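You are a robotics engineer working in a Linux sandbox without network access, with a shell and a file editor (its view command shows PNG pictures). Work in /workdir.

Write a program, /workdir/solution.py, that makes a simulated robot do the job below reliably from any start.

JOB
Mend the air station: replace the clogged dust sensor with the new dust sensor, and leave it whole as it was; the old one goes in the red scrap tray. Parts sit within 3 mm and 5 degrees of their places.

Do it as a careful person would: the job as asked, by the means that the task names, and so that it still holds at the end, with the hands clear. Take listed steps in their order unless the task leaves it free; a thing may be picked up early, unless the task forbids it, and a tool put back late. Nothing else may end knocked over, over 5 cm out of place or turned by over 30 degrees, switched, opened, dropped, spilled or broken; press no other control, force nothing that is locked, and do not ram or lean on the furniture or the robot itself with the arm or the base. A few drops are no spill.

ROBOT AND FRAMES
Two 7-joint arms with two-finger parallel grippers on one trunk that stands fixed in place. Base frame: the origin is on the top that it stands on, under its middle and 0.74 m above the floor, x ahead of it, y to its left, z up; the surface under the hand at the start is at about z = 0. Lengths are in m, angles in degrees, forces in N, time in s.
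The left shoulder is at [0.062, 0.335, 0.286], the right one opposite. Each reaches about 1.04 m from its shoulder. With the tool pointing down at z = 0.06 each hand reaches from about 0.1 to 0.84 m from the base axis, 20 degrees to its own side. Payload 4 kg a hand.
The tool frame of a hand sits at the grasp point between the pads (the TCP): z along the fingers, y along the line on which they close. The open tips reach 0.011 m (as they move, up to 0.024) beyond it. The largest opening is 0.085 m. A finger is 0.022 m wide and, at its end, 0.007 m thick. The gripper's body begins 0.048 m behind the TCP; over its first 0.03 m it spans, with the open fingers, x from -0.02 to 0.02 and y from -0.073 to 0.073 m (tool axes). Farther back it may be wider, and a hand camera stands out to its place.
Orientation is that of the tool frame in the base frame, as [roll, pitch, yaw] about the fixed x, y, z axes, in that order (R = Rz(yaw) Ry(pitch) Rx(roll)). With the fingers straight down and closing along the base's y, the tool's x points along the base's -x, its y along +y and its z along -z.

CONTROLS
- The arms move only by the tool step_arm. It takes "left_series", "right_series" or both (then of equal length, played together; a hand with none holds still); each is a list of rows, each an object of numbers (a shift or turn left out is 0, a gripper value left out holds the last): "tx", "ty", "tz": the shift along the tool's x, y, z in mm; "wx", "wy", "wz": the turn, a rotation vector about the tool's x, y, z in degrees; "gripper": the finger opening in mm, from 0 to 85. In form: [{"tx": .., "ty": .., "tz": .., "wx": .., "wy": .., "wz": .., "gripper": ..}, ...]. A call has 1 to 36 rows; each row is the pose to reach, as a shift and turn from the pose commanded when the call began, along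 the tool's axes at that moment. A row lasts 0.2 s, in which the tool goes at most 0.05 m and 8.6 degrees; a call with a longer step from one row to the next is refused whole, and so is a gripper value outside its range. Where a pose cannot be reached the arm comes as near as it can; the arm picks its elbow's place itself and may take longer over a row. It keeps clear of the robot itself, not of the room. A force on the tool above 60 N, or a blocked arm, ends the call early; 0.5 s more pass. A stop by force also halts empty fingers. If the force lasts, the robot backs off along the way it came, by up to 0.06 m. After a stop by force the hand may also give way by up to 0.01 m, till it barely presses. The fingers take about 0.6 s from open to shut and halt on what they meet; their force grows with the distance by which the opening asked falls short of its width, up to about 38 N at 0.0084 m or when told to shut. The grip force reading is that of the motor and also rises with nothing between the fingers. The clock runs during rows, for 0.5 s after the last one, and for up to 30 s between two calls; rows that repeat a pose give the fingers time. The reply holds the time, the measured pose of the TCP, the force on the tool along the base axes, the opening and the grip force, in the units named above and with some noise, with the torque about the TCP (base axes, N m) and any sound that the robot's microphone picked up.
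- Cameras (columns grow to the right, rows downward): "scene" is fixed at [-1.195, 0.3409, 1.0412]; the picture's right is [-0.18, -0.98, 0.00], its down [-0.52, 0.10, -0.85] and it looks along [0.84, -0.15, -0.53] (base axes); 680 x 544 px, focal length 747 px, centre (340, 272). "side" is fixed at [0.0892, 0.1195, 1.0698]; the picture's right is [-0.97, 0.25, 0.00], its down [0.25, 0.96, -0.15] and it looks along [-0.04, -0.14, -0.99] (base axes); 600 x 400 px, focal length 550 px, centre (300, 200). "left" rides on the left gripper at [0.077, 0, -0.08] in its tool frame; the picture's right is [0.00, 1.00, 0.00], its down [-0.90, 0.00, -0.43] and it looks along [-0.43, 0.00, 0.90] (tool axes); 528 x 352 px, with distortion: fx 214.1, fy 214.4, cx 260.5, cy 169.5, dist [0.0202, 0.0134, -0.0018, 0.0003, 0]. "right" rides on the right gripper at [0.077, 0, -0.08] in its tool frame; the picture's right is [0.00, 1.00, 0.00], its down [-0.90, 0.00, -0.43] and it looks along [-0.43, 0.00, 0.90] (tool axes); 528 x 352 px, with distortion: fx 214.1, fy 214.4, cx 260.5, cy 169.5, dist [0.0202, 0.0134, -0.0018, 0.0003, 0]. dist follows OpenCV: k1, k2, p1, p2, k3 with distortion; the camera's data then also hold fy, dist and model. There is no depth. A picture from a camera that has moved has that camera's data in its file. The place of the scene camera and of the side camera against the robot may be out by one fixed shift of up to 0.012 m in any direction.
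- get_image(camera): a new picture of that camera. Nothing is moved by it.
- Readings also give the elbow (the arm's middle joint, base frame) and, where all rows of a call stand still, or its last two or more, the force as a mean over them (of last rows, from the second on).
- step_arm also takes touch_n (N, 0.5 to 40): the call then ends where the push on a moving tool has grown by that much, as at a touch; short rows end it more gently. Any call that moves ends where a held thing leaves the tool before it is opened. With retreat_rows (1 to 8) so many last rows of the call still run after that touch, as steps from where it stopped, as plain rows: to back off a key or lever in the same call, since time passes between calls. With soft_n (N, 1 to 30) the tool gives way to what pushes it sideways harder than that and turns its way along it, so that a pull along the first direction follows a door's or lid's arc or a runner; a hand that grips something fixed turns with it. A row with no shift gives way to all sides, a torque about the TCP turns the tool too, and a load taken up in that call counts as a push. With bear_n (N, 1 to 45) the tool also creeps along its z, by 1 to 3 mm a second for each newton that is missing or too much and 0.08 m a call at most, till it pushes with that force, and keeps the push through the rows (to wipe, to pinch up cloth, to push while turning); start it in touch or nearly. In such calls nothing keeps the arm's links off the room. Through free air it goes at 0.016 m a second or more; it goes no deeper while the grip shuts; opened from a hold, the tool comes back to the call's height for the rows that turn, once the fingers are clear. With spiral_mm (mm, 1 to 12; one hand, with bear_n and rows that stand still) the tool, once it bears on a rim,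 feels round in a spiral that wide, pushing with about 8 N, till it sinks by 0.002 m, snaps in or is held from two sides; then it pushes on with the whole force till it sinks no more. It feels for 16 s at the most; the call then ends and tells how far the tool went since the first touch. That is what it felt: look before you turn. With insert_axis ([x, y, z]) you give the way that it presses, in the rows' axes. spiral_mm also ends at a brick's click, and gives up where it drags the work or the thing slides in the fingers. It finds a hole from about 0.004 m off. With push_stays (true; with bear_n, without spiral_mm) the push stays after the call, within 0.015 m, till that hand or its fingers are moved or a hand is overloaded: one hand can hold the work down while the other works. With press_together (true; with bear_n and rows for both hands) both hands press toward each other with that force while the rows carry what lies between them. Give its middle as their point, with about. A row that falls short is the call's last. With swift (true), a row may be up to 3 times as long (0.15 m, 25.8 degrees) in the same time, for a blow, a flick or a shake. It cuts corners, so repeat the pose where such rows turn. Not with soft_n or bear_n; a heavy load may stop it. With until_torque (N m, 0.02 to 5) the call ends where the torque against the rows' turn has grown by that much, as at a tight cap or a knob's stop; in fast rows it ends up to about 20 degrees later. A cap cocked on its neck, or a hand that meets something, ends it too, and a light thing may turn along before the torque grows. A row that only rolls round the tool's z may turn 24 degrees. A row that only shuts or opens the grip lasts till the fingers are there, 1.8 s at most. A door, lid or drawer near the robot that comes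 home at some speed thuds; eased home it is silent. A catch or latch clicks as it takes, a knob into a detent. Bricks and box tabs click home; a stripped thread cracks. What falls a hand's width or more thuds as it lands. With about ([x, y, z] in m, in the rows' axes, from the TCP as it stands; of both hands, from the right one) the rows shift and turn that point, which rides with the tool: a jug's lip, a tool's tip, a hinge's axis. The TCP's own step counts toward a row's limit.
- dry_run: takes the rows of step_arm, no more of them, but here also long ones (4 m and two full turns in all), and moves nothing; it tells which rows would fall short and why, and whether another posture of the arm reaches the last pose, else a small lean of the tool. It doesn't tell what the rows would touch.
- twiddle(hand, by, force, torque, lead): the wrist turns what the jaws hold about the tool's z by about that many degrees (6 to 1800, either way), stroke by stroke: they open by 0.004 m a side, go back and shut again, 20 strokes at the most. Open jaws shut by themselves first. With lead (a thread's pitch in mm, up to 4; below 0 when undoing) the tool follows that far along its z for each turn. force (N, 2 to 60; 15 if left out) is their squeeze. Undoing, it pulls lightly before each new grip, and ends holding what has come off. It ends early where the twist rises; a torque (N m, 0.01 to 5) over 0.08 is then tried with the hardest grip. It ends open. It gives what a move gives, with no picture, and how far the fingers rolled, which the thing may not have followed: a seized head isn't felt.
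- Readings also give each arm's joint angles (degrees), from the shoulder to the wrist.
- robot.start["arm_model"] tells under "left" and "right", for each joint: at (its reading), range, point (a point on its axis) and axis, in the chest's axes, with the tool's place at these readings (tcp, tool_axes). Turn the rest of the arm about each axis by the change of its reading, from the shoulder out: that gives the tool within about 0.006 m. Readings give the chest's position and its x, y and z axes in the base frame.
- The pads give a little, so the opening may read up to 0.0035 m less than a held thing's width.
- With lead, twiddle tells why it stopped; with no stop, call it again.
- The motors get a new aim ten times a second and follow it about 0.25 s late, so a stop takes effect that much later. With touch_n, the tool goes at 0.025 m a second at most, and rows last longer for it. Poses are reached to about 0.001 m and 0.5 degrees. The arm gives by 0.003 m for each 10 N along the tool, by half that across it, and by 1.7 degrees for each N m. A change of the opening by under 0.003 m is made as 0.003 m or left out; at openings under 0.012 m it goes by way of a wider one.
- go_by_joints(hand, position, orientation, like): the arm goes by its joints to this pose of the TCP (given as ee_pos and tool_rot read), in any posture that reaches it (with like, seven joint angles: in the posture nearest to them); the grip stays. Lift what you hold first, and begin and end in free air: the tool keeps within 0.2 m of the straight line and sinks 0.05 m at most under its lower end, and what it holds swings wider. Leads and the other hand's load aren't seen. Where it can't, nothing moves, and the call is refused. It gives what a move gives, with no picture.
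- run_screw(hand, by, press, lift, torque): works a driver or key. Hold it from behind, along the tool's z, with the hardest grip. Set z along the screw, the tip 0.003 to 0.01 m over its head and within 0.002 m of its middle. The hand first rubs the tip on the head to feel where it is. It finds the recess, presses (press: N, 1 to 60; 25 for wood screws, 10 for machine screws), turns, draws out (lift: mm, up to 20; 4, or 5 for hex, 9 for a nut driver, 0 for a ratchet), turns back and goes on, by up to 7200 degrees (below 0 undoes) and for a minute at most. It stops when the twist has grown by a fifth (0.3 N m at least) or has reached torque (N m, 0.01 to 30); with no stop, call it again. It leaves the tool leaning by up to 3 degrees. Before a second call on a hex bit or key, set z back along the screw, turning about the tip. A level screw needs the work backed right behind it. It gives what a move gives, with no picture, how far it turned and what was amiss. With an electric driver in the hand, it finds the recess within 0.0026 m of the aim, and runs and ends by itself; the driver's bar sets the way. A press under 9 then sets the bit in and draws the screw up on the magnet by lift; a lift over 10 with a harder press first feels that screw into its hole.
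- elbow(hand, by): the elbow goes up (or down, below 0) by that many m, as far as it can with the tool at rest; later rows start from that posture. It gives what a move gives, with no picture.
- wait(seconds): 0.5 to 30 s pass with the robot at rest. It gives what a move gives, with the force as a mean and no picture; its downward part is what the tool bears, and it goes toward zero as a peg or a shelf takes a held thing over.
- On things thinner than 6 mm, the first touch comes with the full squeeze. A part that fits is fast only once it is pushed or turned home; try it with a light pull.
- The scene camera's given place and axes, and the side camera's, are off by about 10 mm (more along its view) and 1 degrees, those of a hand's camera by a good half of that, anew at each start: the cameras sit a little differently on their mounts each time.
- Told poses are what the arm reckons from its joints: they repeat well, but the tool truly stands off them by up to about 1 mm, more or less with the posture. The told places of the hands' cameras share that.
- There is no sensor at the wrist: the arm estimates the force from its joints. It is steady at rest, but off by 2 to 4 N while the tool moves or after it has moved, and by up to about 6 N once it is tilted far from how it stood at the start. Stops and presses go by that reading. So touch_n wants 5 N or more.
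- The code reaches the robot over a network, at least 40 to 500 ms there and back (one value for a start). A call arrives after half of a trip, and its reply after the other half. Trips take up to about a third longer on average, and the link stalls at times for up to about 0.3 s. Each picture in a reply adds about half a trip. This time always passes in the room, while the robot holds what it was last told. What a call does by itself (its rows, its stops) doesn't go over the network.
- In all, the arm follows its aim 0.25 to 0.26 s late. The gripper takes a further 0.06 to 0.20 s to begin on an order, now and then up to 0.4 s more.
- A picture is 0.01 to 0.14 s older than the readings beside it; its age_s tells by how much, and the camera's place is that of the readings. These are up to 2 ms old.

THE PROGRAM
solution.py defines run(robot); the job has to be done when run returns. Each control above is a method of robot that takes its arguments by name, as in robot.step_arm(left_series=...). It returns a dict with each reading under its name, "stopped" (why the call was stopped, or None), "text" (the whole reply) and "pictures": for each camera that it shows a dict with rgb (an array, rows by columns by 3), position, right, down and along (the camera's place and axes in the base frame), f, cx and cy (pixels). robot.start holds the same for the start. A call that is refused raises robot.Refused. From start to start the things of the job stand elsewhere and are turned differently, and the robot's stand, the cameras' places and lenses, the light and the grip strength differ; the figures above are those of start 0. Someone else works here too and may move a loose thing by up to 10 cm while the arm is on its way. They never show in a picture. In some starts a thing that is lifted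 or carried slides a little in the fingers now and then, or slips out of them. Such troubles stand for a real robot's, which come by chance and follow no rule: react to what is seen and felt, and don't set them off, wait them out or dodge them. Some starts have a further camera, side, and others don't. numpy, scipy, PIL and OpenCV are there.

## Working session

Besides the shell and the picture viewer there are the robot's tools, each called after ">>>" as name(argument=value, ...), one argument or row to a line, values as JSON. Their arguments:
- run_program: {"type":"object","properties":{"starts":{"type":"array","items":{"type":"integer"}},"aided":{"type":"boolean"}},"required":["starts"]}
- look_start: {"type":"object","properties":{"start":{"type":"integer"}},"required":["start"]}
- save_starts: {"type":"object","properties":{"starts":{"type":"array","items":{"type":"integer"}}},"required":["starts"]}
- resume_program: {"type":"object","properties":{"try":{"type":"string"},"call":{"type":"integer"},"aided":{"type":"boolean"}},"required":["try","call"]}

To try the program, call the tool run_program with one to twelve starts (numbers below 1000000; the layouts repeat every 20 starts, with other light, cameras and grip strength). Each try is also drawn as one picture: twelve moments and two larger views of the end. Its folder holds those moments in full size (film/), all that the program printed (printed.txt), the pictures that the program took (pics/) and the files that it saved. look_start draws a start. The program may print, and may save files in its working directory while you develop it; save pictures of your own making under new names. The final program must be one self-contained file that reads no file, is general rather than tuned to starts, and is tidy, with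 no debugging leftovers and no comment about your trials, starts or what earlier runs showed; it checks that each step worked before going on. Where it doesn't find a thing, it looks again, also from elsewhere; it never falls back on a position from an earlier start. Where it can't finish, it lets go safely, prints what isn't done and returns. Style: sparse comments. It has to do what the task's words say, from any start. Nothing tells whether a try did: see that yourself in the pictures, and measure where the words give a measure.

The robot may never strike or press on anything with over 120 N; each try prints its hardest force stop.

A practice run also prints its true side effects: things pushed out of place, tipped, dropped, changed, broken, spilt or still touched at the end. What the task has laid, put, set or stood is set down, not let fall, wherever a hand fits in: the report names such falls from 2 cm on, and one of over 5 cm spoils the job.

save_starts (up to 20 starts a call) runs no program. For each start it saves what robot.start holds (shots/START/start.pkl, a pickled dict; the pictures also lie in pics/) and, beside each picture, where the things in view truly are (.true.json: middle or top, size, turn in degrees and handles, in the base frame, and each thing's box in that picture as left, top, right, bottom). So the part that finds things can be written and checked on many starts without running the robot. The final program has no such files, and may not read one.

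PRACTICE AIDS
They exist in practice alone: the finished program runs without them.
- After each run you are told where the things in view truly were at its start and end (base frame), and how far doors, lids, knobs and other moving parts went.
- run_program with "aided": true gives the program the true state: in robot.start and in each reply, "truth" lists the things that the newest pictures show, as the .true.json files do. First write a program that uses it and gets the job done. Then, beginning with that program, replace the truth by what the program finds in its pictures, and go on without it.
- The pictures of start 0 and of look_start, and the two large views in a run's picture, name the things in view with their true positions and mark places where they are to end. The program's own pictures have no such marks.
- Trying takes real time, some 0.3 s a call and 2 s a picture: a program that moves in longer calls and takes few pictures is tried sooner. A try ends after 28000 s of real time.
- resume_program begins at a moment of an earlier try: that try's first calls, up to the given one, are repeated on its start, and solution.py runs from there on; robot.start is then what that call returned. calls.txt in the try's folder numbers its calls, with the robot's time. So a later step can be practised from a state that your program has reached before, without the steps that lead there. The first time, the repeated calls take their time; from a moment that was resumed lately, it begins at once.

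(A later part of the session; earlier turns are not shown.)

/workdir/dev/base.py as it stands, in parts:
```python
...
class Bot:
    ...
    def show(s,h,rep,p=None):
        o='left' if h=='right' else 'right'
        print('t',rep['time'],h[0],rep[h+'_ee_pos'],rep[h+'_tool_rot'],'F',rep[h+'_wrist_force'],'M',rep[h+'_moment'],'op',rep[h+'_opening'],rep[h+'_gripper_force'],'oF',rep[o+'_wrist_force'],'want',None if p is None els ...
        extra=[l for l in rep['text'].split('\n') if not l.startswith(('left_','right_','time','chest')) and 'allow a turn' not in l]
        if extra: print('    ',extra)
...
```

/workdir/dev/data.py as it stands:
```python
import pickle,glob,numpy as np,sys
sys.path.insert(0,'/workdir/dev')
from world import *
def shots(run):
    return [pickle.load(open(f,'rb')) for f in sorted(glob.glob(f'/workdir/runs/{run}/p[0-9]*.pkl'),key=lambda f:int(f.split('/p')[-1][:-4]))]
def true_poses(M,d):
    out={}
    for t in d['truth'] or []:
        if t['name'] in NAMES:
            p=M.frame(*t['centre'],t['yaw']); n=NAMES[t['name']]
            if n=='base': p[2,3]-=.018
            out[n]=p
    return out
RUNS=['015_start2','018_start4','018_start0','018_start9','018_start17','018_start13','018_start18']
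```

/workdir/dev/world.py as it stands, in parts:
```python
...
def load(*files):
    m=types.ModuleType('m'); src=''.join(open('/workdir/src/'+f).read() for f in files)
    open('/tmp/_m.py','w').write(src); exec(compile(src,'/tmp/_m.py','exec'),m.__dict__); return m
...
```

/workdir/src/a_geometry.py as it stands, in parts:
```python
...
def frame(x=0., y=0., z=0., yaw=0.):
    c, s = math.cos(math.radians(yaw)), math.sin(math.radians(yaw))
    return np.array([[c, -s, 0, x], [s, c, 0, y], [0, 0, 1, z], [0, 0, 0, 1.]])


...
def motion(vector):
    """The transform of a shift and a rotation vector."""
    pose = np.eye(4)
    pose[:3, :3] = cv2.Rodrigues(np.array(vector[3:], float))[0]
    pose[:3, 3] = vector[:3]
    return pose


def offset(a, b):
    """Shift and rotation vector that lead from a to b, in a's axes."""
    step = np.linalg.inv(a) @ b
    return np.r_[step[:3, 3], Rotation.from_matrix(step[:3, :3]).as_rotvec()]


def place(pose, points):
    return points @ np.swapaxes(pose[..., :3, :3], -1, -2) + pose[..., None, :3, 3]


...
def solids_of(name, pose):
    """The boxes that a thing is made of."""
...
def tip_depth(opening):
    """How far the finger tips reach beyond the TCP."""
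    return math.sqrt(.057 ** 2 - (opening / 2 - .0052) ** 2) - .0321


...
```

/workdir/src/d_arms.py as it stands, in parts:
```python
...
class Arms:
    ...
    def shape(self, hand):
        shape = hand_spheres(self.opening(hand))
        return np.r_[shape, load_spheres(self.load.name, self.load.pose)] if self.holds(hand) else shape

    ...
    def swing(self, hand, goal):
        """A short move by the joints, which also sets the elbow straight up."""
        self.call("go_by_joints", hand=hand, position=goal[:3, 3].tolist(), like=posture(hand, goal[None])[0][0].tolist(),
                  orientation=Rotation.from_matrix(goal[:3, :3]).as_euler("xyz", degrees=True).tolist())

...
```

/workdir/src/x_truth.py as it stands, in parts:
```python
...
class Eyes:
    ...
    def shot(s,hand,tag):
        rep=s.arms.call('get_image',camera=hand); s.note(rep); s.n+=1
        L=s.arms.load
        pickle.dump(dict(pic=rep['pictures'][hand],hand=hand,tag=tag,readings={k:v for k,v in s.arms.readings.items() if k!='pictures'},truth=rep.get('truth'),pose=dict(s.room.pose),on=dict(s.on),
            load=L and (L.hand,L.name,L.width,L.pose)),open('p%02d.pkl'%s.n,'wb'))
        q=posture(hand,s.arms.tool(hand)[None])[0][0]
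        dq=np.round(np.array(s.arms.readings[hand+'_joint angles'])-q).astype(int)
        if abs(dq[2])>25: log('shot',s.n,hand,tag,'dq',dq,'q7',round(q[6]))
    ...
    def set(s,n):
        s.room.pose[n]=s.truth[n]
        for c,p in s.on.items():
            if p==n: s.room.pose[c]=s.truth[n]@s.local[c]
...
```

View /tmp/m.png

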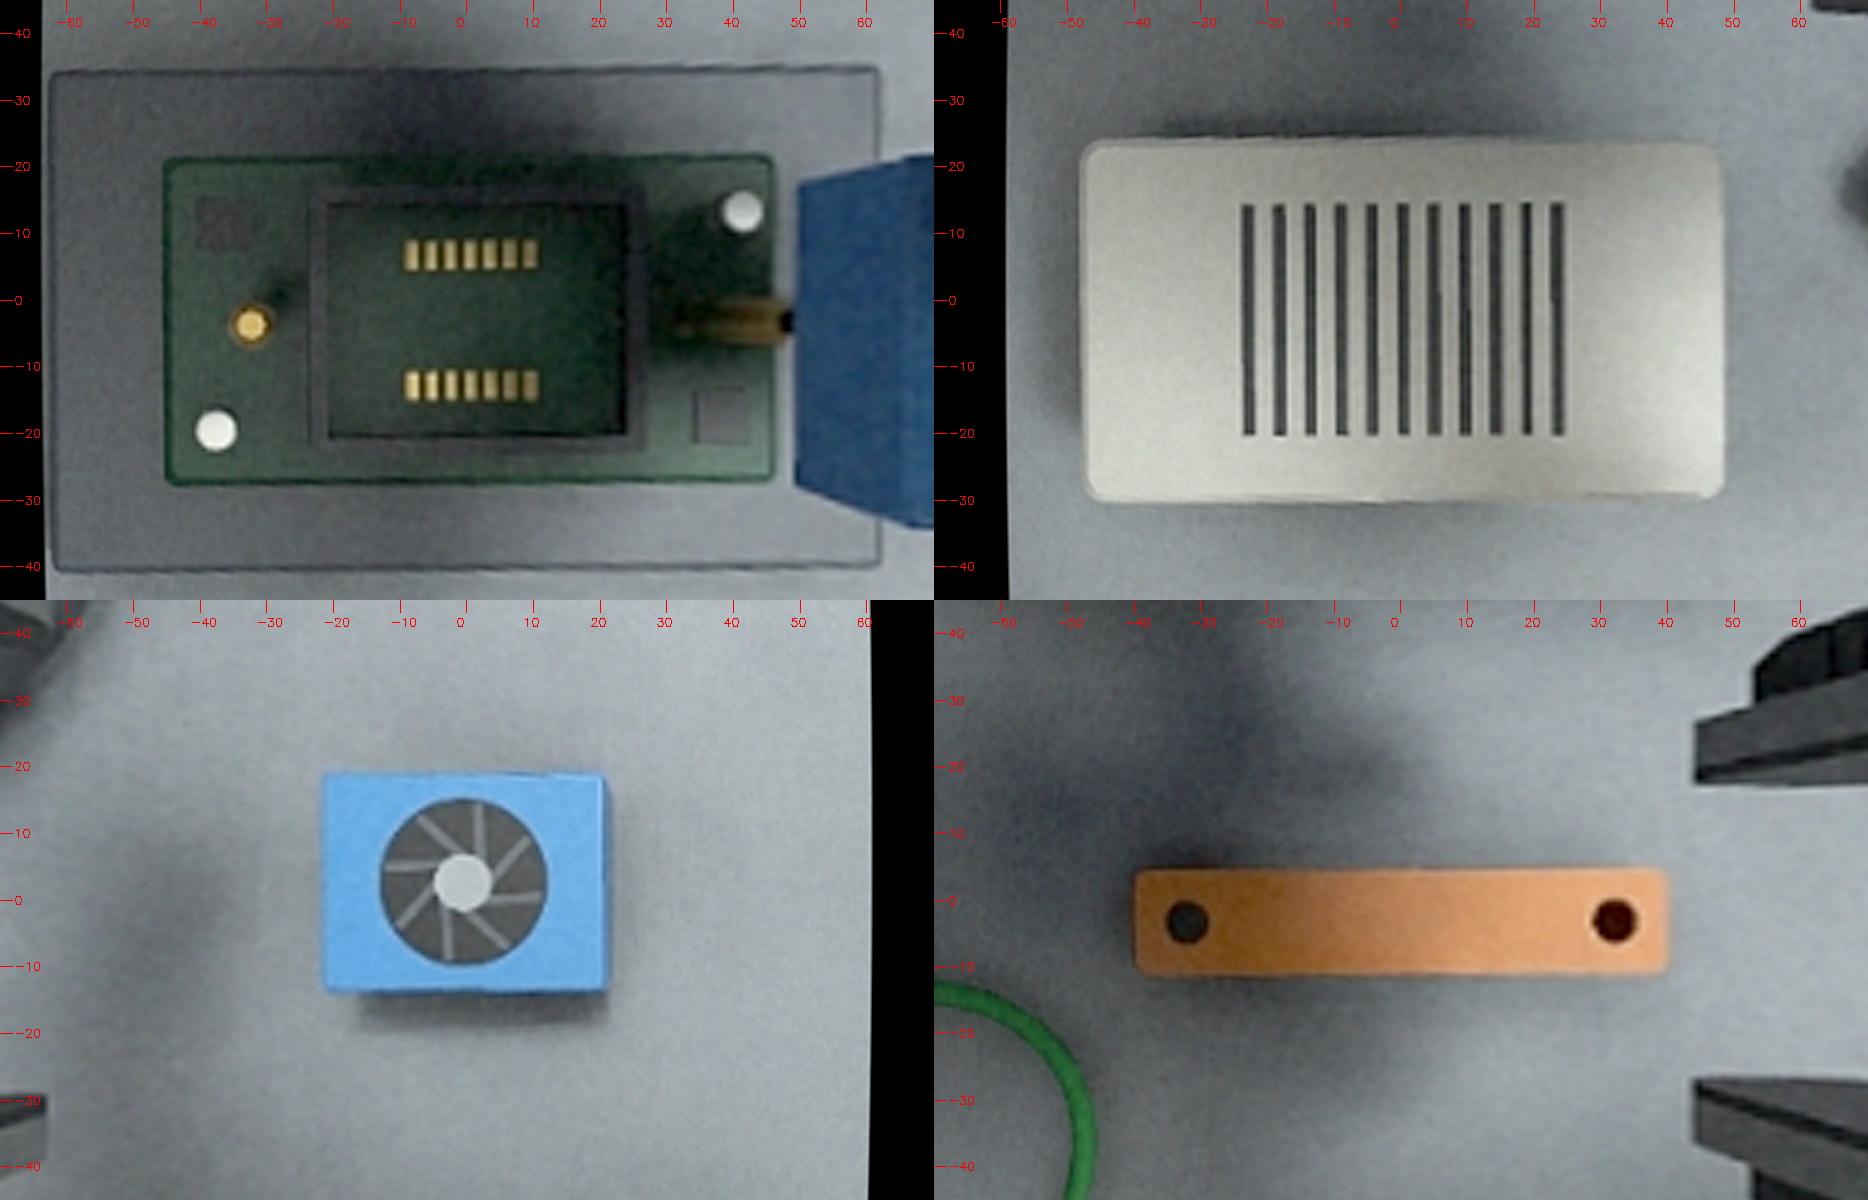

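```bash
cd /workdir && cat > src/c_vision.py <<'E'


# ---------------------------------------------------------------- pictures

LIGHT, WARM, BLUE, GREEN, RED = range(5)
CHANNELS = np.array([(.33, .34, .33), (1, 0, -1), (-1, 0, 1), (-.5, 1, -.5), (1, -1, 0)], np.float32)
FAINTEST = np.array([.012, .004, .012, .005, .012])


def spread(*sigmas):
    """A covariance from three deviations in mm and three in degrees."""
    return np.diag(np.r_[np.array(sigmas[:3]) / 1000, np.radians(sigmas[3:])] ** 2)


def carried(pose):
    """The matrix that takes a small motion from a frame at pose into the outer frame."""
    turn = pose[:3, :3]
    return np.block([[turn, np.cross(pose[:3, 3], turn.T).T], [np.zeros((3, 3)), turn]])


class Picture:
    """A picture, balanced so that the table is grey and of brightness one."""

    def __init__(self, shot):
        self.told = frame(*shot["position"])
        self.told[:3, :3] = np.array([shot["right"], shot["down"], shot["along"]]).T
        self.focal = np.array([shot["f"], shot.get("fy", shot["f"])])
        self.centre = np.array([shot["cx"], shot["cy"]])
        self.lens = np.array(shot.get("dist", np.zeros(5)), float)
        rgb = np.asarray(shot["rgb"], np.float32)
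        self.extent = np.array(rgb.shape[1::-1])
        few = cv2.blur(rgb, (5, 5))[:260:3, ::3].reshape(-1, 3)
        plain = few[(few.mean(1) > 45) & (np.ptp(few, axis=1) < .3 * few.mean(1))]
        plain = plain if len(plain) > 100 else few + 1
        grey = np.median(plain / plain.mean(1, keepdims=True), 0) * np.median(plain.mean(1))
        self.layers = [cv2.GaussianBlur(rgb / grey @ weights, (0, 0), .7 if i == LIGHT else .9)
                       for i, weights in enumerate(CHANNELS)]
        self.slopes = np.array([cv2.Sobel(layer, -1, 1, 0) + 1j * cv2.Sobel(layer, -1, 0, 1) for layer in self.layers]) / 8
        self.noise = np.median(np.abs(self.slopes[:, :260:2, ::2]), (1, 2)) / 1.18
        self.faintest = np.maximum(2.2 * self.noise, FAINTEST)

    def project(self, points):
        """Pixels of points given in the camera's frame."""
        depth = np.maximum(points[..., 2], .005)
        x, y = np.clip(points[..., 0] / depth, -3, 3), np.clip(points[..., 1] / depth, -3, 3)
        k1, k2, p1, p2, k3 = self.lens
        r = x * x + y * y
        bulge = 1 + r * (k1 + r * (k2 + r * k3))
        bent = [x * bulge + 2 * p1 * x * y + p2 * (r + 2 * x * x), y * bulge + p1 * (r + 2 * y * y) + 2 * p2 * x * y]
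        return np.stack(bent, -1) * self.focal + self.centre

    def shows(self, points, margin=5):
        pixels = self.project(points)
        return (points[..., 2] > .02) & (pixels > margin).all(-1) & (pixels < self.extent - 1 - margin).all(-1)

    def read(self, layer, pixels):
        return map_coordinates(layer, np.moveaxis(pixels[..., ::-1], -1, 0), order=1, mode="nearest")


def hidden(points, blocks, eye=np.zeros(3)):
    """Which points lie behind one of the boxes, seen from eye."""
    behind = np.zeros(len(points), bool)
    for pose, size in blocks:
        start, rays = (eye - pose[:3, 3]) @ pose[:3, :3], (points - eye) @ pose[:3, :3] + 1e-12
        near, far = (-size / 2 - start) / rays, (size / 2 - start) / rays
        enter, leave = np.minimum(near, far).max(1), np.maximum(near, far).min(1)
        behind |= (enter < leave) & (leave > 0) & (enter < 1)
    return behind


# ---------------------------------------------------------------- what the things look like
# An edge is a row of: point (3), direction along it (3), direction in which its channel falls (3), channel, weight.

def straight_mark(start, end, count, falling, channel, weight):
    start, end = np.array(start, float), np.array(end, float)
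    points = start + (np.arange(count)[:, None] + .5) / count * (end - start)
    return np.c_[points / 1000, np.tile([*(end - start), *falling, channel, weight], (count, 1))]


def round_mark(centre, radius, count, sense, channel, weight):
    angles = np.arange(count) * 2 * np.pi / count
    out = np.stack([np.cos(angles), np.sin(angles), 0 * angles], 1)
    return np.c_[(centre + radius * out) / 1000, np.cross([0, 0, 1], out), sense * out, np.tile([channel, weight], (count, 1))]


G = dict(pitch=4.8, slot_w=1., slot_l=18., slot_z=20.2, fan_r=13., fan_z=11.2, hub_r=4.5, hub_z=11.6, hole_x=33., hole_r=3.4,
         cap_x=38.5, cap_y=16., cap_z=16., cap_r=3., post_x=33., post_z=42., post_r=2., pad_y=10., pad_w=2.2, pad_z=9.2,
         pcb_x=94., pcb_y=50., pcb_r=1., plate_x=132., plate_y=80., plate_r=1.2,
         hood_x=101., hood_y=57., hood_z=40., hood_r=2., hood_v=5., bar_x=82., bar_y=16., bar_r=.3, new_x=44., new_y=34., new_r=.8)


def looks():
    g = type("G", (), G)
    marks = {
        "hood": [straight_mark((g.pitch * i + s * g.slot_w, -15, g.slot_z), (g.pitch * i + s * g.slot_w, 15, g.slot_z), 3, (-s, 0, 0), LIGHT, 1)
                 for i in range(-5, 6) for s in (-1, 1)]
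        + [straight_mark((g.pitch * i - 1, s * g.slot_l, g.slot_z), (g.pitch * i + 1, s * g.slot_l, g.slot_z), 1, (0, -s, 0), LIGHT, 1)
           for i in range(-5, 6) for s in (-1, 1)],
        "new": [round_mark((0, 0, g.fan_z), g.fan_r, 20, -1, BLUE, 1), round_mark((0, 0, g.hub_z), g.hub_r, 8, 1, LIGHT, .8)],
        "bar": [round_mark((s * g.hole_x, 0, 5), g.hole_r, 8, -1, WARM, .8) for s in (-1, 1)],
        "base": [round_mark((s * g.cap_x, s * g.cap_y, g.cap_z), g.cap_r, 8, 1, LIGHT, .8) for s in (-1, 1)]
        + [round_mark((s * g.post_x, 0, g.post_z), g.post_r, 6, 1, LIGHT, .8) for s in (-1, 1)]
        + [straight_mark((-10.5, s * g.pad_y + t * g.pad_w, g.pad_z), (10.5, s * g.pad_y + t * g.pad_w, g.pad_z), 7, (0, t, 0), WARM, .7)
           for s in (-1, 1) for t in (-1, 1)],
        "old": [np.zeros((0, 11))], "tray": [np.zeros((0, 11))]}
    # Rounded boxes: height of the middle, size, radius of the level and of the upright edges (mm), channel, weight.
    bodies = {
        "base": [(7.5, (g.pcb_x, g.pcb_y, 3), g.pcb_r, 2, GREEN, 1), (0, (g.plate_x, g.plate_y, 12), g.plate_r, 2, LIGHT, -.6)],
        "hood": [(0, (g.hood_x, g.hood_y, g.hood_z), g.hood_r, g.hood_v, WARM, .7)],
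        "bar": [(0, (g.bar_x, g.bar_y, 10), g.bar_r, 2, WARM, 1)],
        "new": [(0, (g.new_x, g.new_y, 22), g.new_r, .8, BLUE, 1)],
        "old": [(0, (44, 34, 22), .8, .8, WARM, .6)],
        "tray": [(0, (90, 72, 22), 1, 5, RED, .6)]}
    return {name: np.vstack(rows) for name, rows in marks.items()}, bodies


MARKS, BODIES = looks()


def outline(eye, height, size, level_radius, upright_radius, channel, weight):
    """The edges along a rounded box's silhouette; a negative weight means a box darker than its ground."""
    half, eye = np.array(size) / 2, 1000 * eye - [0, 0, height]
    rows = []
    for k, s, t in itertools.product(range(3), (-1, 1), (-1, 1)):
        i, j = (k + 1) % 3, (k + 2) % 3
        if (s * eye[i] > half[i]) == (t * eye[j] > half[j]):
            continue
        radius = upright_radius if k == 2 else level_radius
        along, corner = np.eye(3)[k], s * np.eye(3)[i] + t * np.eye(3)[j]
        middle = corner * (half - radius)
        out = np.cross(along, middle - eye)
        out *= np.sign(out @ corner) / np.linalg.norm(out)
        middle = middle + radius * out + [0, 0, height]
        reach = half[k] - (level_radius if k == 2 else upright_radius) - 1
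        if reach > 2:
            rows.append(straight_mark(middle - reach * along, middle + reach * along, round(min(reach / 1.5, 18)),
                                      np.sign(weight) * out, channel, abs(weight)))
    return rows


class Edges:
    """The edges that a thing at this pose in the camera's frame should show."""

    def __init__(self, picture, name, pose, blocks):
        eye = np.linalg.inv(pose)[:3, 3]
        rows = [MARKS[name][eye[2] - MARKS[name][:, 2] > .3 * np.linalg.norm(eye)]]
        rows = np.vstack(rows + [part for body in BODIES[name] for part in outline(eye, *body)])
        points = place(pose, rows[:, :3])
        own = [(pose @ part, size) for part, size in solids_of(name, np.eye(4))[2:]] if name == "base" else []
        keep = picture.shows(points) & ~hidden(points * (1 - .002 / points[:, 2:]), blocks + own)
        self.share = keep.mean() if len(keep) else 0.
        self.rows, points = rows[keep], points[keep]
        self.channel, self.weight = self.rows[:, 9].astype(int), self.rows[:, 10]
        self.pixels = picture.project(points)
        moved = picture.project(points[:, None] + 1e-5 * pose[:3, :3].T) - self.pixels[:, None]
        by_shift = np.swapaxes(moved, 1, 2) * 1e5
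        self.jacobian = np.concatenate([by_shift, np.cross(self.rows[:, None, :3], by_shift)], 2)
        along = np.einsum("nij,nj->ni", by_shift, self.rows[:, 3:6])
        self.along = along / np.linalg.norm(along, axis=1, keepdims=True)
        self.normal = self.along[:, ::-1] * [1, -1]
        self.normal *= np.sign(np.einsum("ni,nij,nj->n", self.normal, by_shift, self.rows[:, 6:9]))[:, None]

    def agreement(self, picture, steps):
        """How well the picture bears the edges out after each of these small motions."""
        width, height = picture.extent
        moved = (steps.astype(np.float32) @ self.jacobian.reshape(-1, 6).T.astype(np.float32)).reshape(len(steps), -1, 2)
        pixels = np.rint(moved + self.pixels.astype(np.float32)).astype(np.int32)
        index = (self.channel * height + pixels[..., 1].clip(0, height - 1)) * width + pixels[..., 0].clip(0, width - 1)
        facing = -(self.normal @ [1, -1j]) / (2.5 * picture.faintest[self.channel])
        fall = (picture.slopes.ravel()[index] * facing.astype(np.complex64)).real
        return (fall / (1 + np.abs(fall))).clip(-.2) @ self.weight / self.weight.sum()

    def misses(self, picture, reach):
        """How far along its normal each edge is found, in pixels, and how surely (0 if not at all)."""
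        steps = np.arange(-6, 6.1, .5)
        pixels = (self.pixels[:, None, None] + steps[:, None, None] * self.normal[:, None, None]
                  + np.array([-.7, .7])[:, None] * self.along[:, None, None])
        profile = np.zeros(pixels.shape[:2])
        for channel in set(self.channel):
            profile[self.channel == channel] = picture.read(picture.layers[channel], pixels[self.channel == channel]).mean(2)
        fall = (profile[:, :-4] + profile[:, 1:-3] - profile[:, 3:-1] - profile[:, 4:]) / 3
        left, middle, right = fall[:, :-2], fall[:, 1:-1], fall[:, 2:]
        peaks = (middle >= left) & (middle > right) & (middle > picture.faintest[self.channel, None])
        where = steps[3:-3] + .25 * (left - right) / np.minimum(left + right - 2 * middle, -1e-9) * peaks
        pick = np.arange(len(fall)), (peaks * middle * np.exp(-.5 * (where / reach) ** 2)).argmax(1)
        blur = 1.5 * picture.noise[self.channel] / np.maximum(middle[pick], 1e-6)
        return where[pick], peaks[pick] / np.hypot(.3 / self.weight, blur)


def search(picture, name, pose, doubt, blocks, count=5000):
    """The best of many poses drawn round pose, with its agreement."""
    edges = Edges(picture, name, pose, blocks)
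    if len(edges.rows) < 12:
        return -1., pose
    dice, root = np.random.default_rng(0), np.linalg.cholesky(doubt)
    draws = dice.normal(size=(count, 6)) * dice.uniform(.2, 1.2, (count, 1))
    for scatter in (.25, .1, .04, 0):
        scores = edges.agreement(picture, draws @ root.T) - .004 * (draws ** 2).sum(1)
        order = np.argsort(-scores)[:max(count // 150, 6)]
        best, draws = draws[order[0]], np.repeat(draws[order], 20, 0)
        draws += scatter * dice.normal(size=draws.shape) * (np.arange(len(draws)) % 20 > 0)[:, None]
    return scores[order[0]], pose @ motion(root @ best)


class Fit:
    """A thing's pose in the camera's frame, drawn onto the picture's edges."""

    def __init__(self, picture, name, start, doubt, blocks):
        self.pose, self.support, self.count, self.share = start, 0., 0, 0.
        stiffness = np.linalg.inv(doubt)
        for reach in (2.2, 1.6, 1.2, 1.2):
            edges = Edges(picture, name, self.pose, blocks)
            if len(edges.rows) < 12:
                self.support = 0.
                return
            miss, sureness = edges.misses(picture, reach)
            rows = np.einsum("ni,nij->nj", edges.normal, edges.jacobian)
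            step, back = np.zeros(6), offset(self.pose, start)
            for scale in (reach, .6 * reach, .5 * reach):
                weights = sureness ** 2 / (1 + ((miss - rows @ step) / scale) ** 2) ** 2
                information, pull = rows.T * weights @ rows, rows.T * weights @ miss
                step = np.linalg.solve(information + stiffness, pull + stiffness @ back)
            self.edges, self.miss, self.sureness = edges, miss - rows @ step, sureness
            found = (np.abs(self.miss) < 1.1) & (sureness > 0)
            self.support, self.count, self.share = np.average(found, weights=edges.weight), found.sum(), edges.share
            self.doubt = np.linalg.inv(information + np.linalg.inv(spread(50, 50, 50, 40, 40, 40)))
            self.rest = self.doubt @ pull - step
            self.pose = self.pose @ motion(step)
E
cat > dev/t_fit.py <<'E'
import sys,time; sys.path.insert(0,'/workdir/dev')
from data import *
import cv2
from scipy.spatial.transform import Rotation as Rot
M=load('a_geometry.py','c_vision.py')
np.set_printoptions(precision=1,suppress=True,linewidth=200)
def tool(d):
    h=d['hand']; T=M.frame(*d['readings'][h+'_ee_pos']); T[:3,:3]=Rot.from_euler('xyz',d['readings'][h+'_tool_rot'],degrees=True).as_matrix(); return T
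def fingers(op):
    tip,half=M.tip_depth(op),op/2
    return [(M.frame(0,s*(half+.002+y/2),tip-z),np.array([x,y,h])) for s in(-1,1) for x,y,z,h in ((.028,.014,.018,.042),(.044,.05,.062,.05))]
def mm(v): return np.r_[1000*v[:3],np.degrees(v[3:])]
def draw(im,F,s=3):
    e=F.edges
    for p,n,m,w in zip(e.pixels,e.normal,F.miss,F.sureness):
        c=(0,0,255) if w==0 else (0,255,0) if abs(m)<1.1 else (0,255,255)
        cv2.circle(im,tuple(int(round((v+.5)*s-.5)) for v in p),1,c,-1)
def fits(d):
    pic=M.Picture(d['pic']); TP=true_poses(M,d); out={}
    if d['load'] and d['load'][1] not in TP: TP[d['load'][1]]=tool(d)@d['load'][3]
    inv=np.linalg.inv(pic.told)
    for n,p in TP.items():
        held=d['load'] and d['load'][1]==n
        if held:
            q=d['load'][3].copy(); q[[0,2],3]=(np.linalg.inv(tool(d))@p)[[0,2],3]; p=tool(d)@q
        allp={**d['pose'],**TP}
        blocks=[(inv@a,b+.002) for m,q in allp.items() if m!=n and not(m=='base' and d['on'].get(n)=='base') and not (n=='hood' and d['on'].get(m)=='base' and d['on'].get(n)=='base') for a,b in M.solids_of(m,q)]
        blocks+=[(inv@tool(d)@a,b) for a,b in fingers(d['readings'][d['hand']+'_opening'])]
        T=inv@p; D=M.spread(4,4,4,.6,.6,1.5)
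        sc,T1=M.search(pic,n,T,D,blocks)
        F=M.Fit(pic,n,T1,M.spread(4,4,4,1,1,3),blocks)
        if F.support>0 and F.share>.25: out[n]=(F,T,sc,held,blocks)
    return pic,out
if __name__=='__main__':
    r=sys.argv[1]; ims=[]
    for i,d in enumerate(shots(r),1):
        t=time.time(); pic,out=fits(d)
        im=cv2.resize(d['pic']['rgb'][...,::-1],None,fx=2,fy=2,interpolation=cv2.INTER_CUBIC)
        for n,(F,T,sc,held,_) in out.items():
            draw(im,F,2)
            print(i,n,'H' if held else ' ','sc %.2f sup %.2f share %.2f rms %.2f'%(sc,F.support,F.share,np.sqrt(np.mean(F.miss[(F.sureness>0)&(abs(F.miss)<1.1)]**2))),'cam',1000*(F.pose[:3,3]-T[:3,3]),mm(M.offset(T,F.pose))[3:],'sd',mm(np.sqrt(np.diag(F.doubt))))
        cv2.imwrite(f'/tmp/f{i:02d}.png',im)
    print(time.time()-t)
E
python dev/t_fit.py 018_start13
```

```text
1 base   sc 0.74 sup 0.79 share 0.37 rms 0.24 cam [-1.5 -1.3 -5.8] [-0.2 -0.5 -0.6] sd [0.2 0.3 1.3 1.8 1.9 0.4]
1 hood   sc 0.71 sup 1.00 share 1.00 rms 0.18 cam [-0.8 -1.4 -6. ] [-0.8 -0.9 -0.5] sd [0.1 0.2 0.5 0.3 0.4 0.2]
1 tray   sc 0.79 sup 1.00 share 0.35 rms 0.28 cam [-4.3 -4.4 -5.4] [-0.   0.4 -0.2] sd [ 1.2 22.6 44.  32.8  2.7  1.1]
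2 base   sc 0.76 sup 0.78 share 0.34 rms 0.12 cam [ 1.1 -0.1 -6.4] [-0.5 -0.3  0.5] sd [0.2 0.4 1.5 2.2 2.1 0.5]
2 new   sc 0.80 sup 0.95 share 1.00 rms 0.46 cam [10.3  4.3 13.8] [ 2.7 -2.9 -0.4] sd [0.4 0.5 1.6 1.  1.  0.6]
2 hood   sc 0.84 sup 1.00 share 0.85 rms 0.15 cam [ 1.3  0.4 -6. ] [-1.1 -0.9  0.4] sd [0.1 0.2 0.5 0.3 0.4 0.2]
2 tray   sc 0.80 sup 1.00 share 1.00 rms 0.38 cam [ 3.1 -1.2 -7.7] [ 4.9  0.8 -0.1] sd [0.2 0.7 1.  0.7 0.8 0.5]
3 base   sc 0.66 sup 0.79 share 0.28 rms 0.39 cam [-1.9  2.1 -2.7] [-0.4  0.5 -0.1] sd [0.6 0.2 0.5 3.1 3.4 0.6]
3 hood   sc 0.78 sup 1.00 share 1.00 rms 0.18 cam [-1.5  2.  -3.7] [-1.4 -0.5 -0.3] sd [0.  0.1 0.1 0.1 0.1 0.1]
3 tray   sc 0.79 sup 1.00 share 0.26 rms 0.16 cam [-4.2 -0.3 -1.2] [ 0.1 -0.  -1. ] sd [ 0.4 25.8 42.2 35.9  2.3  0.3]
4 base   sc 0.65 sup 0.74 share 0.35 rms 0.25 cam [-1.   1.2 -6. ] [-0.1 -0.2 -0.4] sd [0.1 0.1 1.5 5.5 1.5 0.2]
4 new   sc 0.82 sup 1.00 share 1.00 rms 0.25 cam [4.5 0.8 1.8] [ 0.5 -0.4 -0.2] sd [0.8 0.1 0.8 0.3 0.4 0.2]
4 hood   sc 0.76 sup 1.00 share 1.00 rms 0.28 cam [-1.1  0.8 -3.4] [ 0.  -0.1 -0.3] sd [0.1 0.3 0.3 0.9 0.2 0.1]
5 base   sc 0.57 sup 0.56 share 0.29 rms 0.31 cam [ 1.3  1.3 -5.9] [-1.3  1.1 -0.1] sd [0.2 0.2 0.6 3.3 2.3 0.4]
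5 new   sc 0.77 sup 0.88 share 1.00 rms 0.39 cam [-3.5  4.6  5.6] [0.5 0.5 1. ] sd [1.5 0.5 0.8 0.6 0.5 0.6]
5 hood   sc 0.73 sup 0.97 share 1.00 rms 0.31 cam [-0.3  2.2 -3.4] [ 0.9  0.1 -0.2] sd [0.1 0.1 0.1 0.2 0.2 0.1]
5 tray   sc 0.69 sup 0.95 share 0.71 rms 0.34 cam [3.  5.3 5.3] [ 0.6 -0.1 -1.2] sd [0.7 0.5 0.6 0.6 0.6 0.5]
6 new   sc 0.74 sup 0.94 share 0.40 rms 0.26 cam [-6.3  1.3  0.9] [-0.4 -0.4 -0.4] sd [1.3 1.2 0.9 0.9 1.  1.4]
6 hood   sc 0.70 sup 0.90 share 0.91 rms 0.32 cam [-0.6  2.9 -3.2] [-0.3  0.6 -0.6] sd [0.1 0.1 0.1 0.2 0.1 0.1]
6 tray   sc 0.68 sup 0.95 share 0.77 rms 0.34 cam [-3.   4.6  5.3] [ 1.1  0.1 -2. ] sd [0.8 1.3 0.9 0.5 0.4 0.5]
7 new   sc 0.75 sup 0.94 share 0.76 rms 0.40 cam [-7.5  2.   2.4] [ 0.3 -0.   0.4] sd [0.8 0.6 0.4 0.4 0.4 0.7]
7 hood   sc 0.66 sup 0.89 share 1.00 rms 0.37 cam [-1.1  2.6 -3.3] [-0.1  0.5 -0.3] sd [0.2 0.1 0.1 0.2 0.1 0.1]
7 tray   sc 0.69 sup 0.95 share 0.75 rms 0.22 cam [-3.6  5.2  5.4] [ 1.5 -0.3 -2.2] sd [0.9 1.5 0.8 0.4 0.4 0.8]
8 new   sc 0.80 sup 0.99 share 1.00 rms 0.35 cam [1.4 3.5 0.4] [ 0.5  0.4 -0.5] sd [0.3 0.2 0.2 0.3 0.2 0.3]
8 hood H sc 0.57 sup 0.80 share 1.00 rms 0.35 cam [-1.4  2.6 -3. ] [ 0.2  0.3 -0.5] sd [0.1 0.  0.1 0.1 0.1 0.1]
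9 base   sc 0.62 sup 0.93 share 0.73 rms 0.45 cam [-1.2  2.8 -5.7] [ 1.2 -2.1 -1. ] sd [0.  0.1 0.2 0.3 0.2 0.1]
9 bar   sc 0.93 sup 1.00 share 1.00 rms 0.37 cam [-1.3  3.6 -5.5] [ 0.  -2.6 -0.7] sd [0.1 0.3 0.5 4.3 0.7 0.1]
9 hood   sc 0.72 sup 0.86 share 0.84 rms 0.22 cam [-2.3  3.1 -2.8] [ 0.7  0.  -0.5] sd [0.3 0.1 0.3 0.1 0.1 0.1]
9 old   sc 0.76 sup 0.93 share 0.76 rms 0.22 cam [-1.2  4.  -5.7] [ 0.2  1.  -0.8] sd [0.1 0.3 0.6 1.9 1.  0.3]
10 base   sc 0.61 sup 0.80 share 0.72 rms 0.48 cam [-1.6  1.5 -5.5] [ 1.1 -1.5 -1. ] sd [0.1 0.1 0.3 0.3 0.2 0.1]
10 bar   sc 0.92 sup 0.97 share 1.00 rms 0.34 cam [-1.8  2.5 -5.7] [-0.3 -2.8 -0.7] sd [0.2 0.1 0.5 1.4 0.4 0.1]
10 hood   sc 0.74 sup 0.89 share 0.86 rms 0.27 cam [-3.2  2.5 -2.8] [ 0.7  0.  -0.4] sd [0.4 0.2 0.3 0.1 0.1 0.1]
10 old   sc 0.71 sup 0.87 share 0.78 rms 0.30 cam [-1.7  2.3 -5.5] [ 0.1 -0.4 -0.7] sd [0.5 0.2 0.6 1.2 2.9 0.4]
11 base   sc 0.65 sup 0.67 share 0.42 rms 0.22 cam [-3.5  3.3 -4.2] [ 0.7  0.3 -1.5] sd [0.1 0.3 0.4 0.2 0.3 0.2]
11 bar H sc 0.86 sup 0.87 share 1.00 rms 0.36 cam [-1.8  3.3 -2.8] [-0.5 -0.3 -0.6] sd [0.2 0.1 0.3 1.1 0.3 0.1]
11 old   sc 0.44 sup 0.62 share 0.64 rms 0.28 cam [5.8 0.4 4.7] [-0.1 -0.3 -0.8] sd [0.6 1.1 1.8 6.8 3.3 3. ]
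12 base   sc 0.63 sup 0.87 share 0.75 rms 0.45 cam [-0.9  2.6 -5.2] [ 0.6 -1.9 -0.9] sd [0.  0.1 0.2 0.2 0.2 0.1]
12 bar   sc 0.92 sup 1.00 share 0.50 rms 0.21 cam [-1.   1.1 -4.3] [ 0.3 -0.1  0. ] sd [0.2 0.6 1.2 1.6 2.4 1.3]
12 hood   sc 0.69 sup 0.83 share 0.69 rms 0.16 cam [-2.1  3.1 -2.8] [ 0.8 -0.  -0.4] sd [0.3 0.1 0.2 0.1 0.2 0.1]
12 old   sc 0.78 sup 1.00 share 1.00 rms 0.42 cam [-1.   3.  -2.9] [-0.1  2.1 -0.9] sd [0.1 0.3 0.5 2.  0.6 0.3]
13 base   sc 0.61 sup 0.80 share 0.81 rms 0.43 cam [-1.5  1.6 -5.1] [ 0.6 -1.4 -1. ] sd [0.1 0.1 0.2 0.2 0.2 0.1]
13 bar   sc 0.91 sup 1.00 share 1.00 rms 0.27 cam [-1.4  0.9 -4. ] [-0.1 -0.3 -0.4] sd [0.1 0.2 0.3 1.  0.9 0.5]
13 hood   sc 0.72 sup 0.85 share 0.63 rms 0.25 cam [-3.7  2.7 -3.2] [ 0.6  0.3 -0.4] sd [0.6 0.3 0.5 0.1 0.2 0.1]
13 old   sc 0.66 sup 0.86 share 1.00 rms 0.34 cam [-1.5  1.7 -5.4] [-0.1 -0.3 -0.5] sd [0.3 0.2 0.5 1.1 2.2 0.4]
14 base   sc 0.71 sup 0.98 share 0.31 rms 0.31 cam [-3.4  4.6  3.6] [ 1.   0.1 -0.9] sd [1.8 0.1 1.2 0.6 0.4 0.1]
14 new   sc 0.73 sup 1.00 share 0.29 rms 0.13 cam [1.1 4.4 0.4] [ 0.6 -0.2 -0.7] sd [0.7 0.5 0.7 0.8 1.3 1. ]
14 bar   sc 0.89 sup 0.91 share 0.31 rms 0.40 cam [-2.6  1.3 -2.4] [-0.1  0.   0.7] sd [1.1 2.3 2.8 2.2 2.5 2.3]
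14 old H sc 0.42 sup 0.66 share 1.00 rms 0.44 cam [-1.4  3.  -0.7] [ 0.  -0.2  0.2] sd [0.3 0.1 0.4 0.8 1.1 0.4]
14 tray   sc 0.82 sup 1.00 share 0.86 rms 0.10 cam [-1.4  2.7 -3.3] [-0.3  0.  -0.9] sd [0.1 0.1 0.1 0.5 0.6 0.1]
15 new   sc 0.81 sup 1.00 share 0.29 rms 0.28 cam [1.8 5.3 2.8] [1.  0.2 0. ] sd [1.7 1.  0.9 0.8 1.1 1.3]
15 old H sc 0.24 sup 0.43 share 1.00 rms 0.46 cam [-1.6  2.5 -0.6] [-0.8 -0.5  0.2] sd [0.9 0.2 0.6 1.2 2.6 0.5]
15 tray   sc 0.75 sup 0.85 share 0.64 rms 0.21 cam [ 0.4  5.7 -1.8] [ 0.1  1.  -1.2] sd [0.1 0.4 1.3 3.2 1.  0.2]
16 base   sc 0.65 sup 0.86 share 0.33 rms 0.35 cam [-2.8  7.4  6.7] [ 0.   0.  -1.1] sd [0.5 3.1 2.  0.4 0.9 0.3]
16 new   sc 0.84 sup 1.00 share 1.00 rms 0.23 cam [-1.7  3.  -1.5] [ 0.2  0.5 -0.4] sd [0.  0.1 0.2 0.6 0.2 0.2]
16 hood   sc 0.70 sup 0.98 share 0.28 rms 0.32 cam [-3.5  3.4 -2.9] [ 0.4 -0.3 -0.6] sd [0.2 0.4 0.5 0.3 0.4 0.3]
16 tray   sc 0.68 sup 1.00 share 0.32 rms 0.34 cam [-5.8  5.5  3.2] [ 0.3  0.1 -1. ] sd [6.7 4.9 5.8 2.6 4.3 3.9]
17 new   sc 0.79 sup 1.00 share 1.00 rms 0.27 cam [-1.9  2.9 -1.2] [-0.3 -0.6  0.1] sd [0.1 0.1 0.2 0.4 0.3 0.2]
18 base   sc 0.69 sup 0.89 share 0.55 rms 0.49 cam [-1.2  3.2 -6.1] [ 1.2 -0.4 -0.9] sd [0.1 0.  0.2 0.3 0.2 0.1]
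18 new H sc 0.72 sup 0.94 share 1.00 rms 0.30 cam [-1.3  2.6 -1.4] [-0.3 -1.7 -0.5] sd [0.1 0.1 0.1 0.3 0.2 0.2]
18 bar   sc 0.93 sup 1.00 share 0.48 rms 0.29 cam [-0.7  1.3 -4.5] [ 0.5 -0.1 -0. ] sd [0.2 0.7 1.2 1.7 2.6 1.4]
18 hood   sc 0.68 sup 0.81 share 0.65 rms 0.19 cam [-2.1  3.1 -2.9] [ 0.8  0.1 -0.4] sd [0.3 0.1 0.2 0.1 0.2 0.1]
19 base   sc 0.70 sup 0.88 share 0.47 rms 0.37 cam [-2.   3.2 -6.2] [ 1.1  2.8 -0.9] sd [0.1 0.1 0.5 0.5 0.4 0.1]
19 new H sc 0.72 sup 0.93 share 1.00 rms 0.33 cam [-1.3  2.8 -1.8] [-0.5 -1.6 -0.1] sd [0.1 0.1 0.1 0.3 0.2 0.2]
19 bar   sc 0.92 sup 1.00 share 1.00 rms 0.25 cam [-1.4  1.  -4. ] [ 0.5 -0.3 -0.4] sd [0.1 0.2 0.3 1.  0.9 0.5]
19 hood   sc 0.73 sup 0.89 share 0.70 rms 0.26 cam [-3.5  2.7 -2.9] [ 0.6  0.2 -0.5] sd [0.4 0.2 0.3 0.1 0.2 0.1]
20 base   sc 0.68 sup 0.78 share 0.42 rms 0.30 cam [-3.7  2.9 -4.4] [ 0.6  0.1 -1.5] sd [0.1 0.3 0.5 0.2 0.3 0.1]
20 new   sc 0.75 sup 0.83 share 0.60 rms 0.35 cam [5.2 5.7 8.1] [-2.3  1.8 -2.7] sd [0.2 0.3 0.4 0.4 0.5 0.4]
20 bar   sc 0.95 sup 0.96 share 1.00 rms 0.37 cam [-1.5  2.7 -5.5] [-0.1 -2.5 -0.5] sd [0.1 0.4 0.4 4.8 0.8 0.1]
21 base   sc 0.74 sup 0.83 share 0.29 rms 0.41 cam [-0.   3.4  1.1] [-1.   0.2 -0.1] sd [0.6 0.9 1.5 0.5 1.  0.4]
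21 bar   sc 0.93 sup 0.88 share 1.00 rms 0.34 cam [-1.9  1.9 -5.1] [ 0.  -2.3 -0.4] sd [0.3 0.1 0.5 1.7 0.5 0.1]
21 tray   sc 0.64 sup 1.00 share 0.29 rms 0.32 cam [-0.9  3.7 -5.5] [-0.3  0.2 -0.9] sd [1.6 1.4 3.1 1.9 2.3 1.1]
22 base   sc 0.65 sup 0.86 share 0.58 rms 0.47 cam [-1.4  3.2 -5.7] [ 1.6 -0.5 -0.8] sd [0.  0.  0.2 0.3 0.2 0.1]
22 new   sc 0.85 sup 1.00 share 0.91 rms 0.35 cam [-1.3  2.8 -4. ] [-0.1  0.8 -0.4] sd [0.  0.2 0.2 1.2 0.2 0.1]
22 bar H sc 0.87 sup 0.95 share 1.00 rms 0.45 cam [-1.4  3.2 -3.2] [-0.8 -1.1 -0.4] sd [0.2 0.1 0.3 1.1 0.3 0.1]
22 hood   sc 0.64 sup 0.78 share 0.53 rms 0.26 cam [-1.7  3.3 -2.4] [ 0.6 -0.1 -0.6] sd [0.4 0.1 0.3 0.2 0.2 0.2]
23 base   sc 0.68 sup 0.90 share 0.47 rms 0.41 cam [-2.   3.4 -6.5] [ 0.9  3.1 -1. ] sd [0.1 0.1 0.4 0.6 0.4 0.1]
23 new   sc 0.73 sup 0.96 share 0.28 rms 0.22 cam [-2.1  2.6 -5.4] [ 0.8 -0.2 -0.6] sd [0.2 0.2 0.7 0.6 2.3 0.8]
23 bar H sc 0.87 sup 0.90 share 1.00 rms 0.49 cam [-1.5  3.  -3.9] [-0.6 -1.3 -0.2] sd [0.2 0.1 0.3 1.2 0.3 0.1]
23 hood   sc 0.76 sup 0.90 share 0.73 rms 0.21 cam [-3.4  2.8 -2.9] [ 0.6  0.2 -0.5] sd [0.4 0.2 0.3 0.1 0.1 0.1]
24 base   sc 0.57 sup 0.82 share 0.51 rms 0.40 cam [-2.5  0.9 -2.6] [-0.7 -0.6 -1.4] sd [0.1 0.4 0.2 0.3 0.2 0.2]
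24 new   sc 0.77 sup 0.39 share 0.83 rms 0.28 cam [-3.   3.1 -9.4] [ 1.2  0.3 -0.5] sd [0.2 0.9 0.8 2.1 0.8 0.9]
24 bar   sc 0.93 sup 0.97 share 1.00 rms 0.39 cam [-2.6  2.1 -1.8] [0.9 0.7 0.7] sd [0.1 0.8 0.5 0.8 0.9 1.3]
24 hood   sc 0.83 sup 1.00 share 1.00 rms 0.23 cam [-1.3  2.9 -2.9] [ 0.4 -0.9 -0.5] sd [0.1 0.1 0.1 0.4 0.1 0.1]
25 base   sc 0.64 sup 0.91 share 0.58 rms 0.37 cam [-3.3  1.1 -1.4] [-0.8  0.2 -0.8] sd [0.1 0.4 0.2 0.2 0.2 0.2]
25 new   sc 0.76 sup 0.71 share 0.44 rms 0.13 cam [-3.6  3.3 -7.2] [ 0.1  0.4 -0.3] sd [0.2 1.4 1.8 7.9 0.6 0.7]
25 bar   sc 0.93 sup 0.94 share 0.56 rms 0.38 cam [-3.1  2.3 -0.6] [0.1 0.4 0.4] sd [0.2 1.5 1.  6.8 1.6 3.1]
25 hood   sc 0.76 sup 1.00 share 1.00 rms 0.31 cam [-1.8  2.6 -2.5] [ 0.1 -1.  -0.4] sd [0.1 0.1 0.1 0.3 0.1 0.1]
26 base   sc 0.68 sup 0.89 share 0.36 rms 0.49 cam [-1.1  3.5 -6.8] [ 1.7 -0.  -0.7] sd [0.1 0.1 0.4 0.3 0.3 0.1]
26 new   sc 0.82 sup 0.91 share 0.40 rms 0.21 cam [-1.2  3.6 -6.1] [ 0.2  0.2 -0.4] sd [0.  0.1 0.4 0.9 0.5 0.3]
26 bar   sc 0.94 sup 1.00 share 0.47 rms 0.19 cam [-1.5  5.4 -7.7] [ 0.1  0.1 -0.7] sd [0.2 0.6 1.4 8.1 2.8 0.2]
26 hood H sc 0.70 sup 0.89 share 1.00 rms 0.36 cam [-1.2  2.1 -2.7] [-0.  -0.7 -0.8] sd [0.1 0.  0.1 0.2 0.1 0.1]
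27 hood H sc 0.71 sup 0.91 share 1.00 rms 0.34 cam [-1.5  2.2 -2.8] [ 0.  -0.8 -0.8] sd [0.1 0.  0.1 0.2 0.1 0.1]
0.11632323265075684
```

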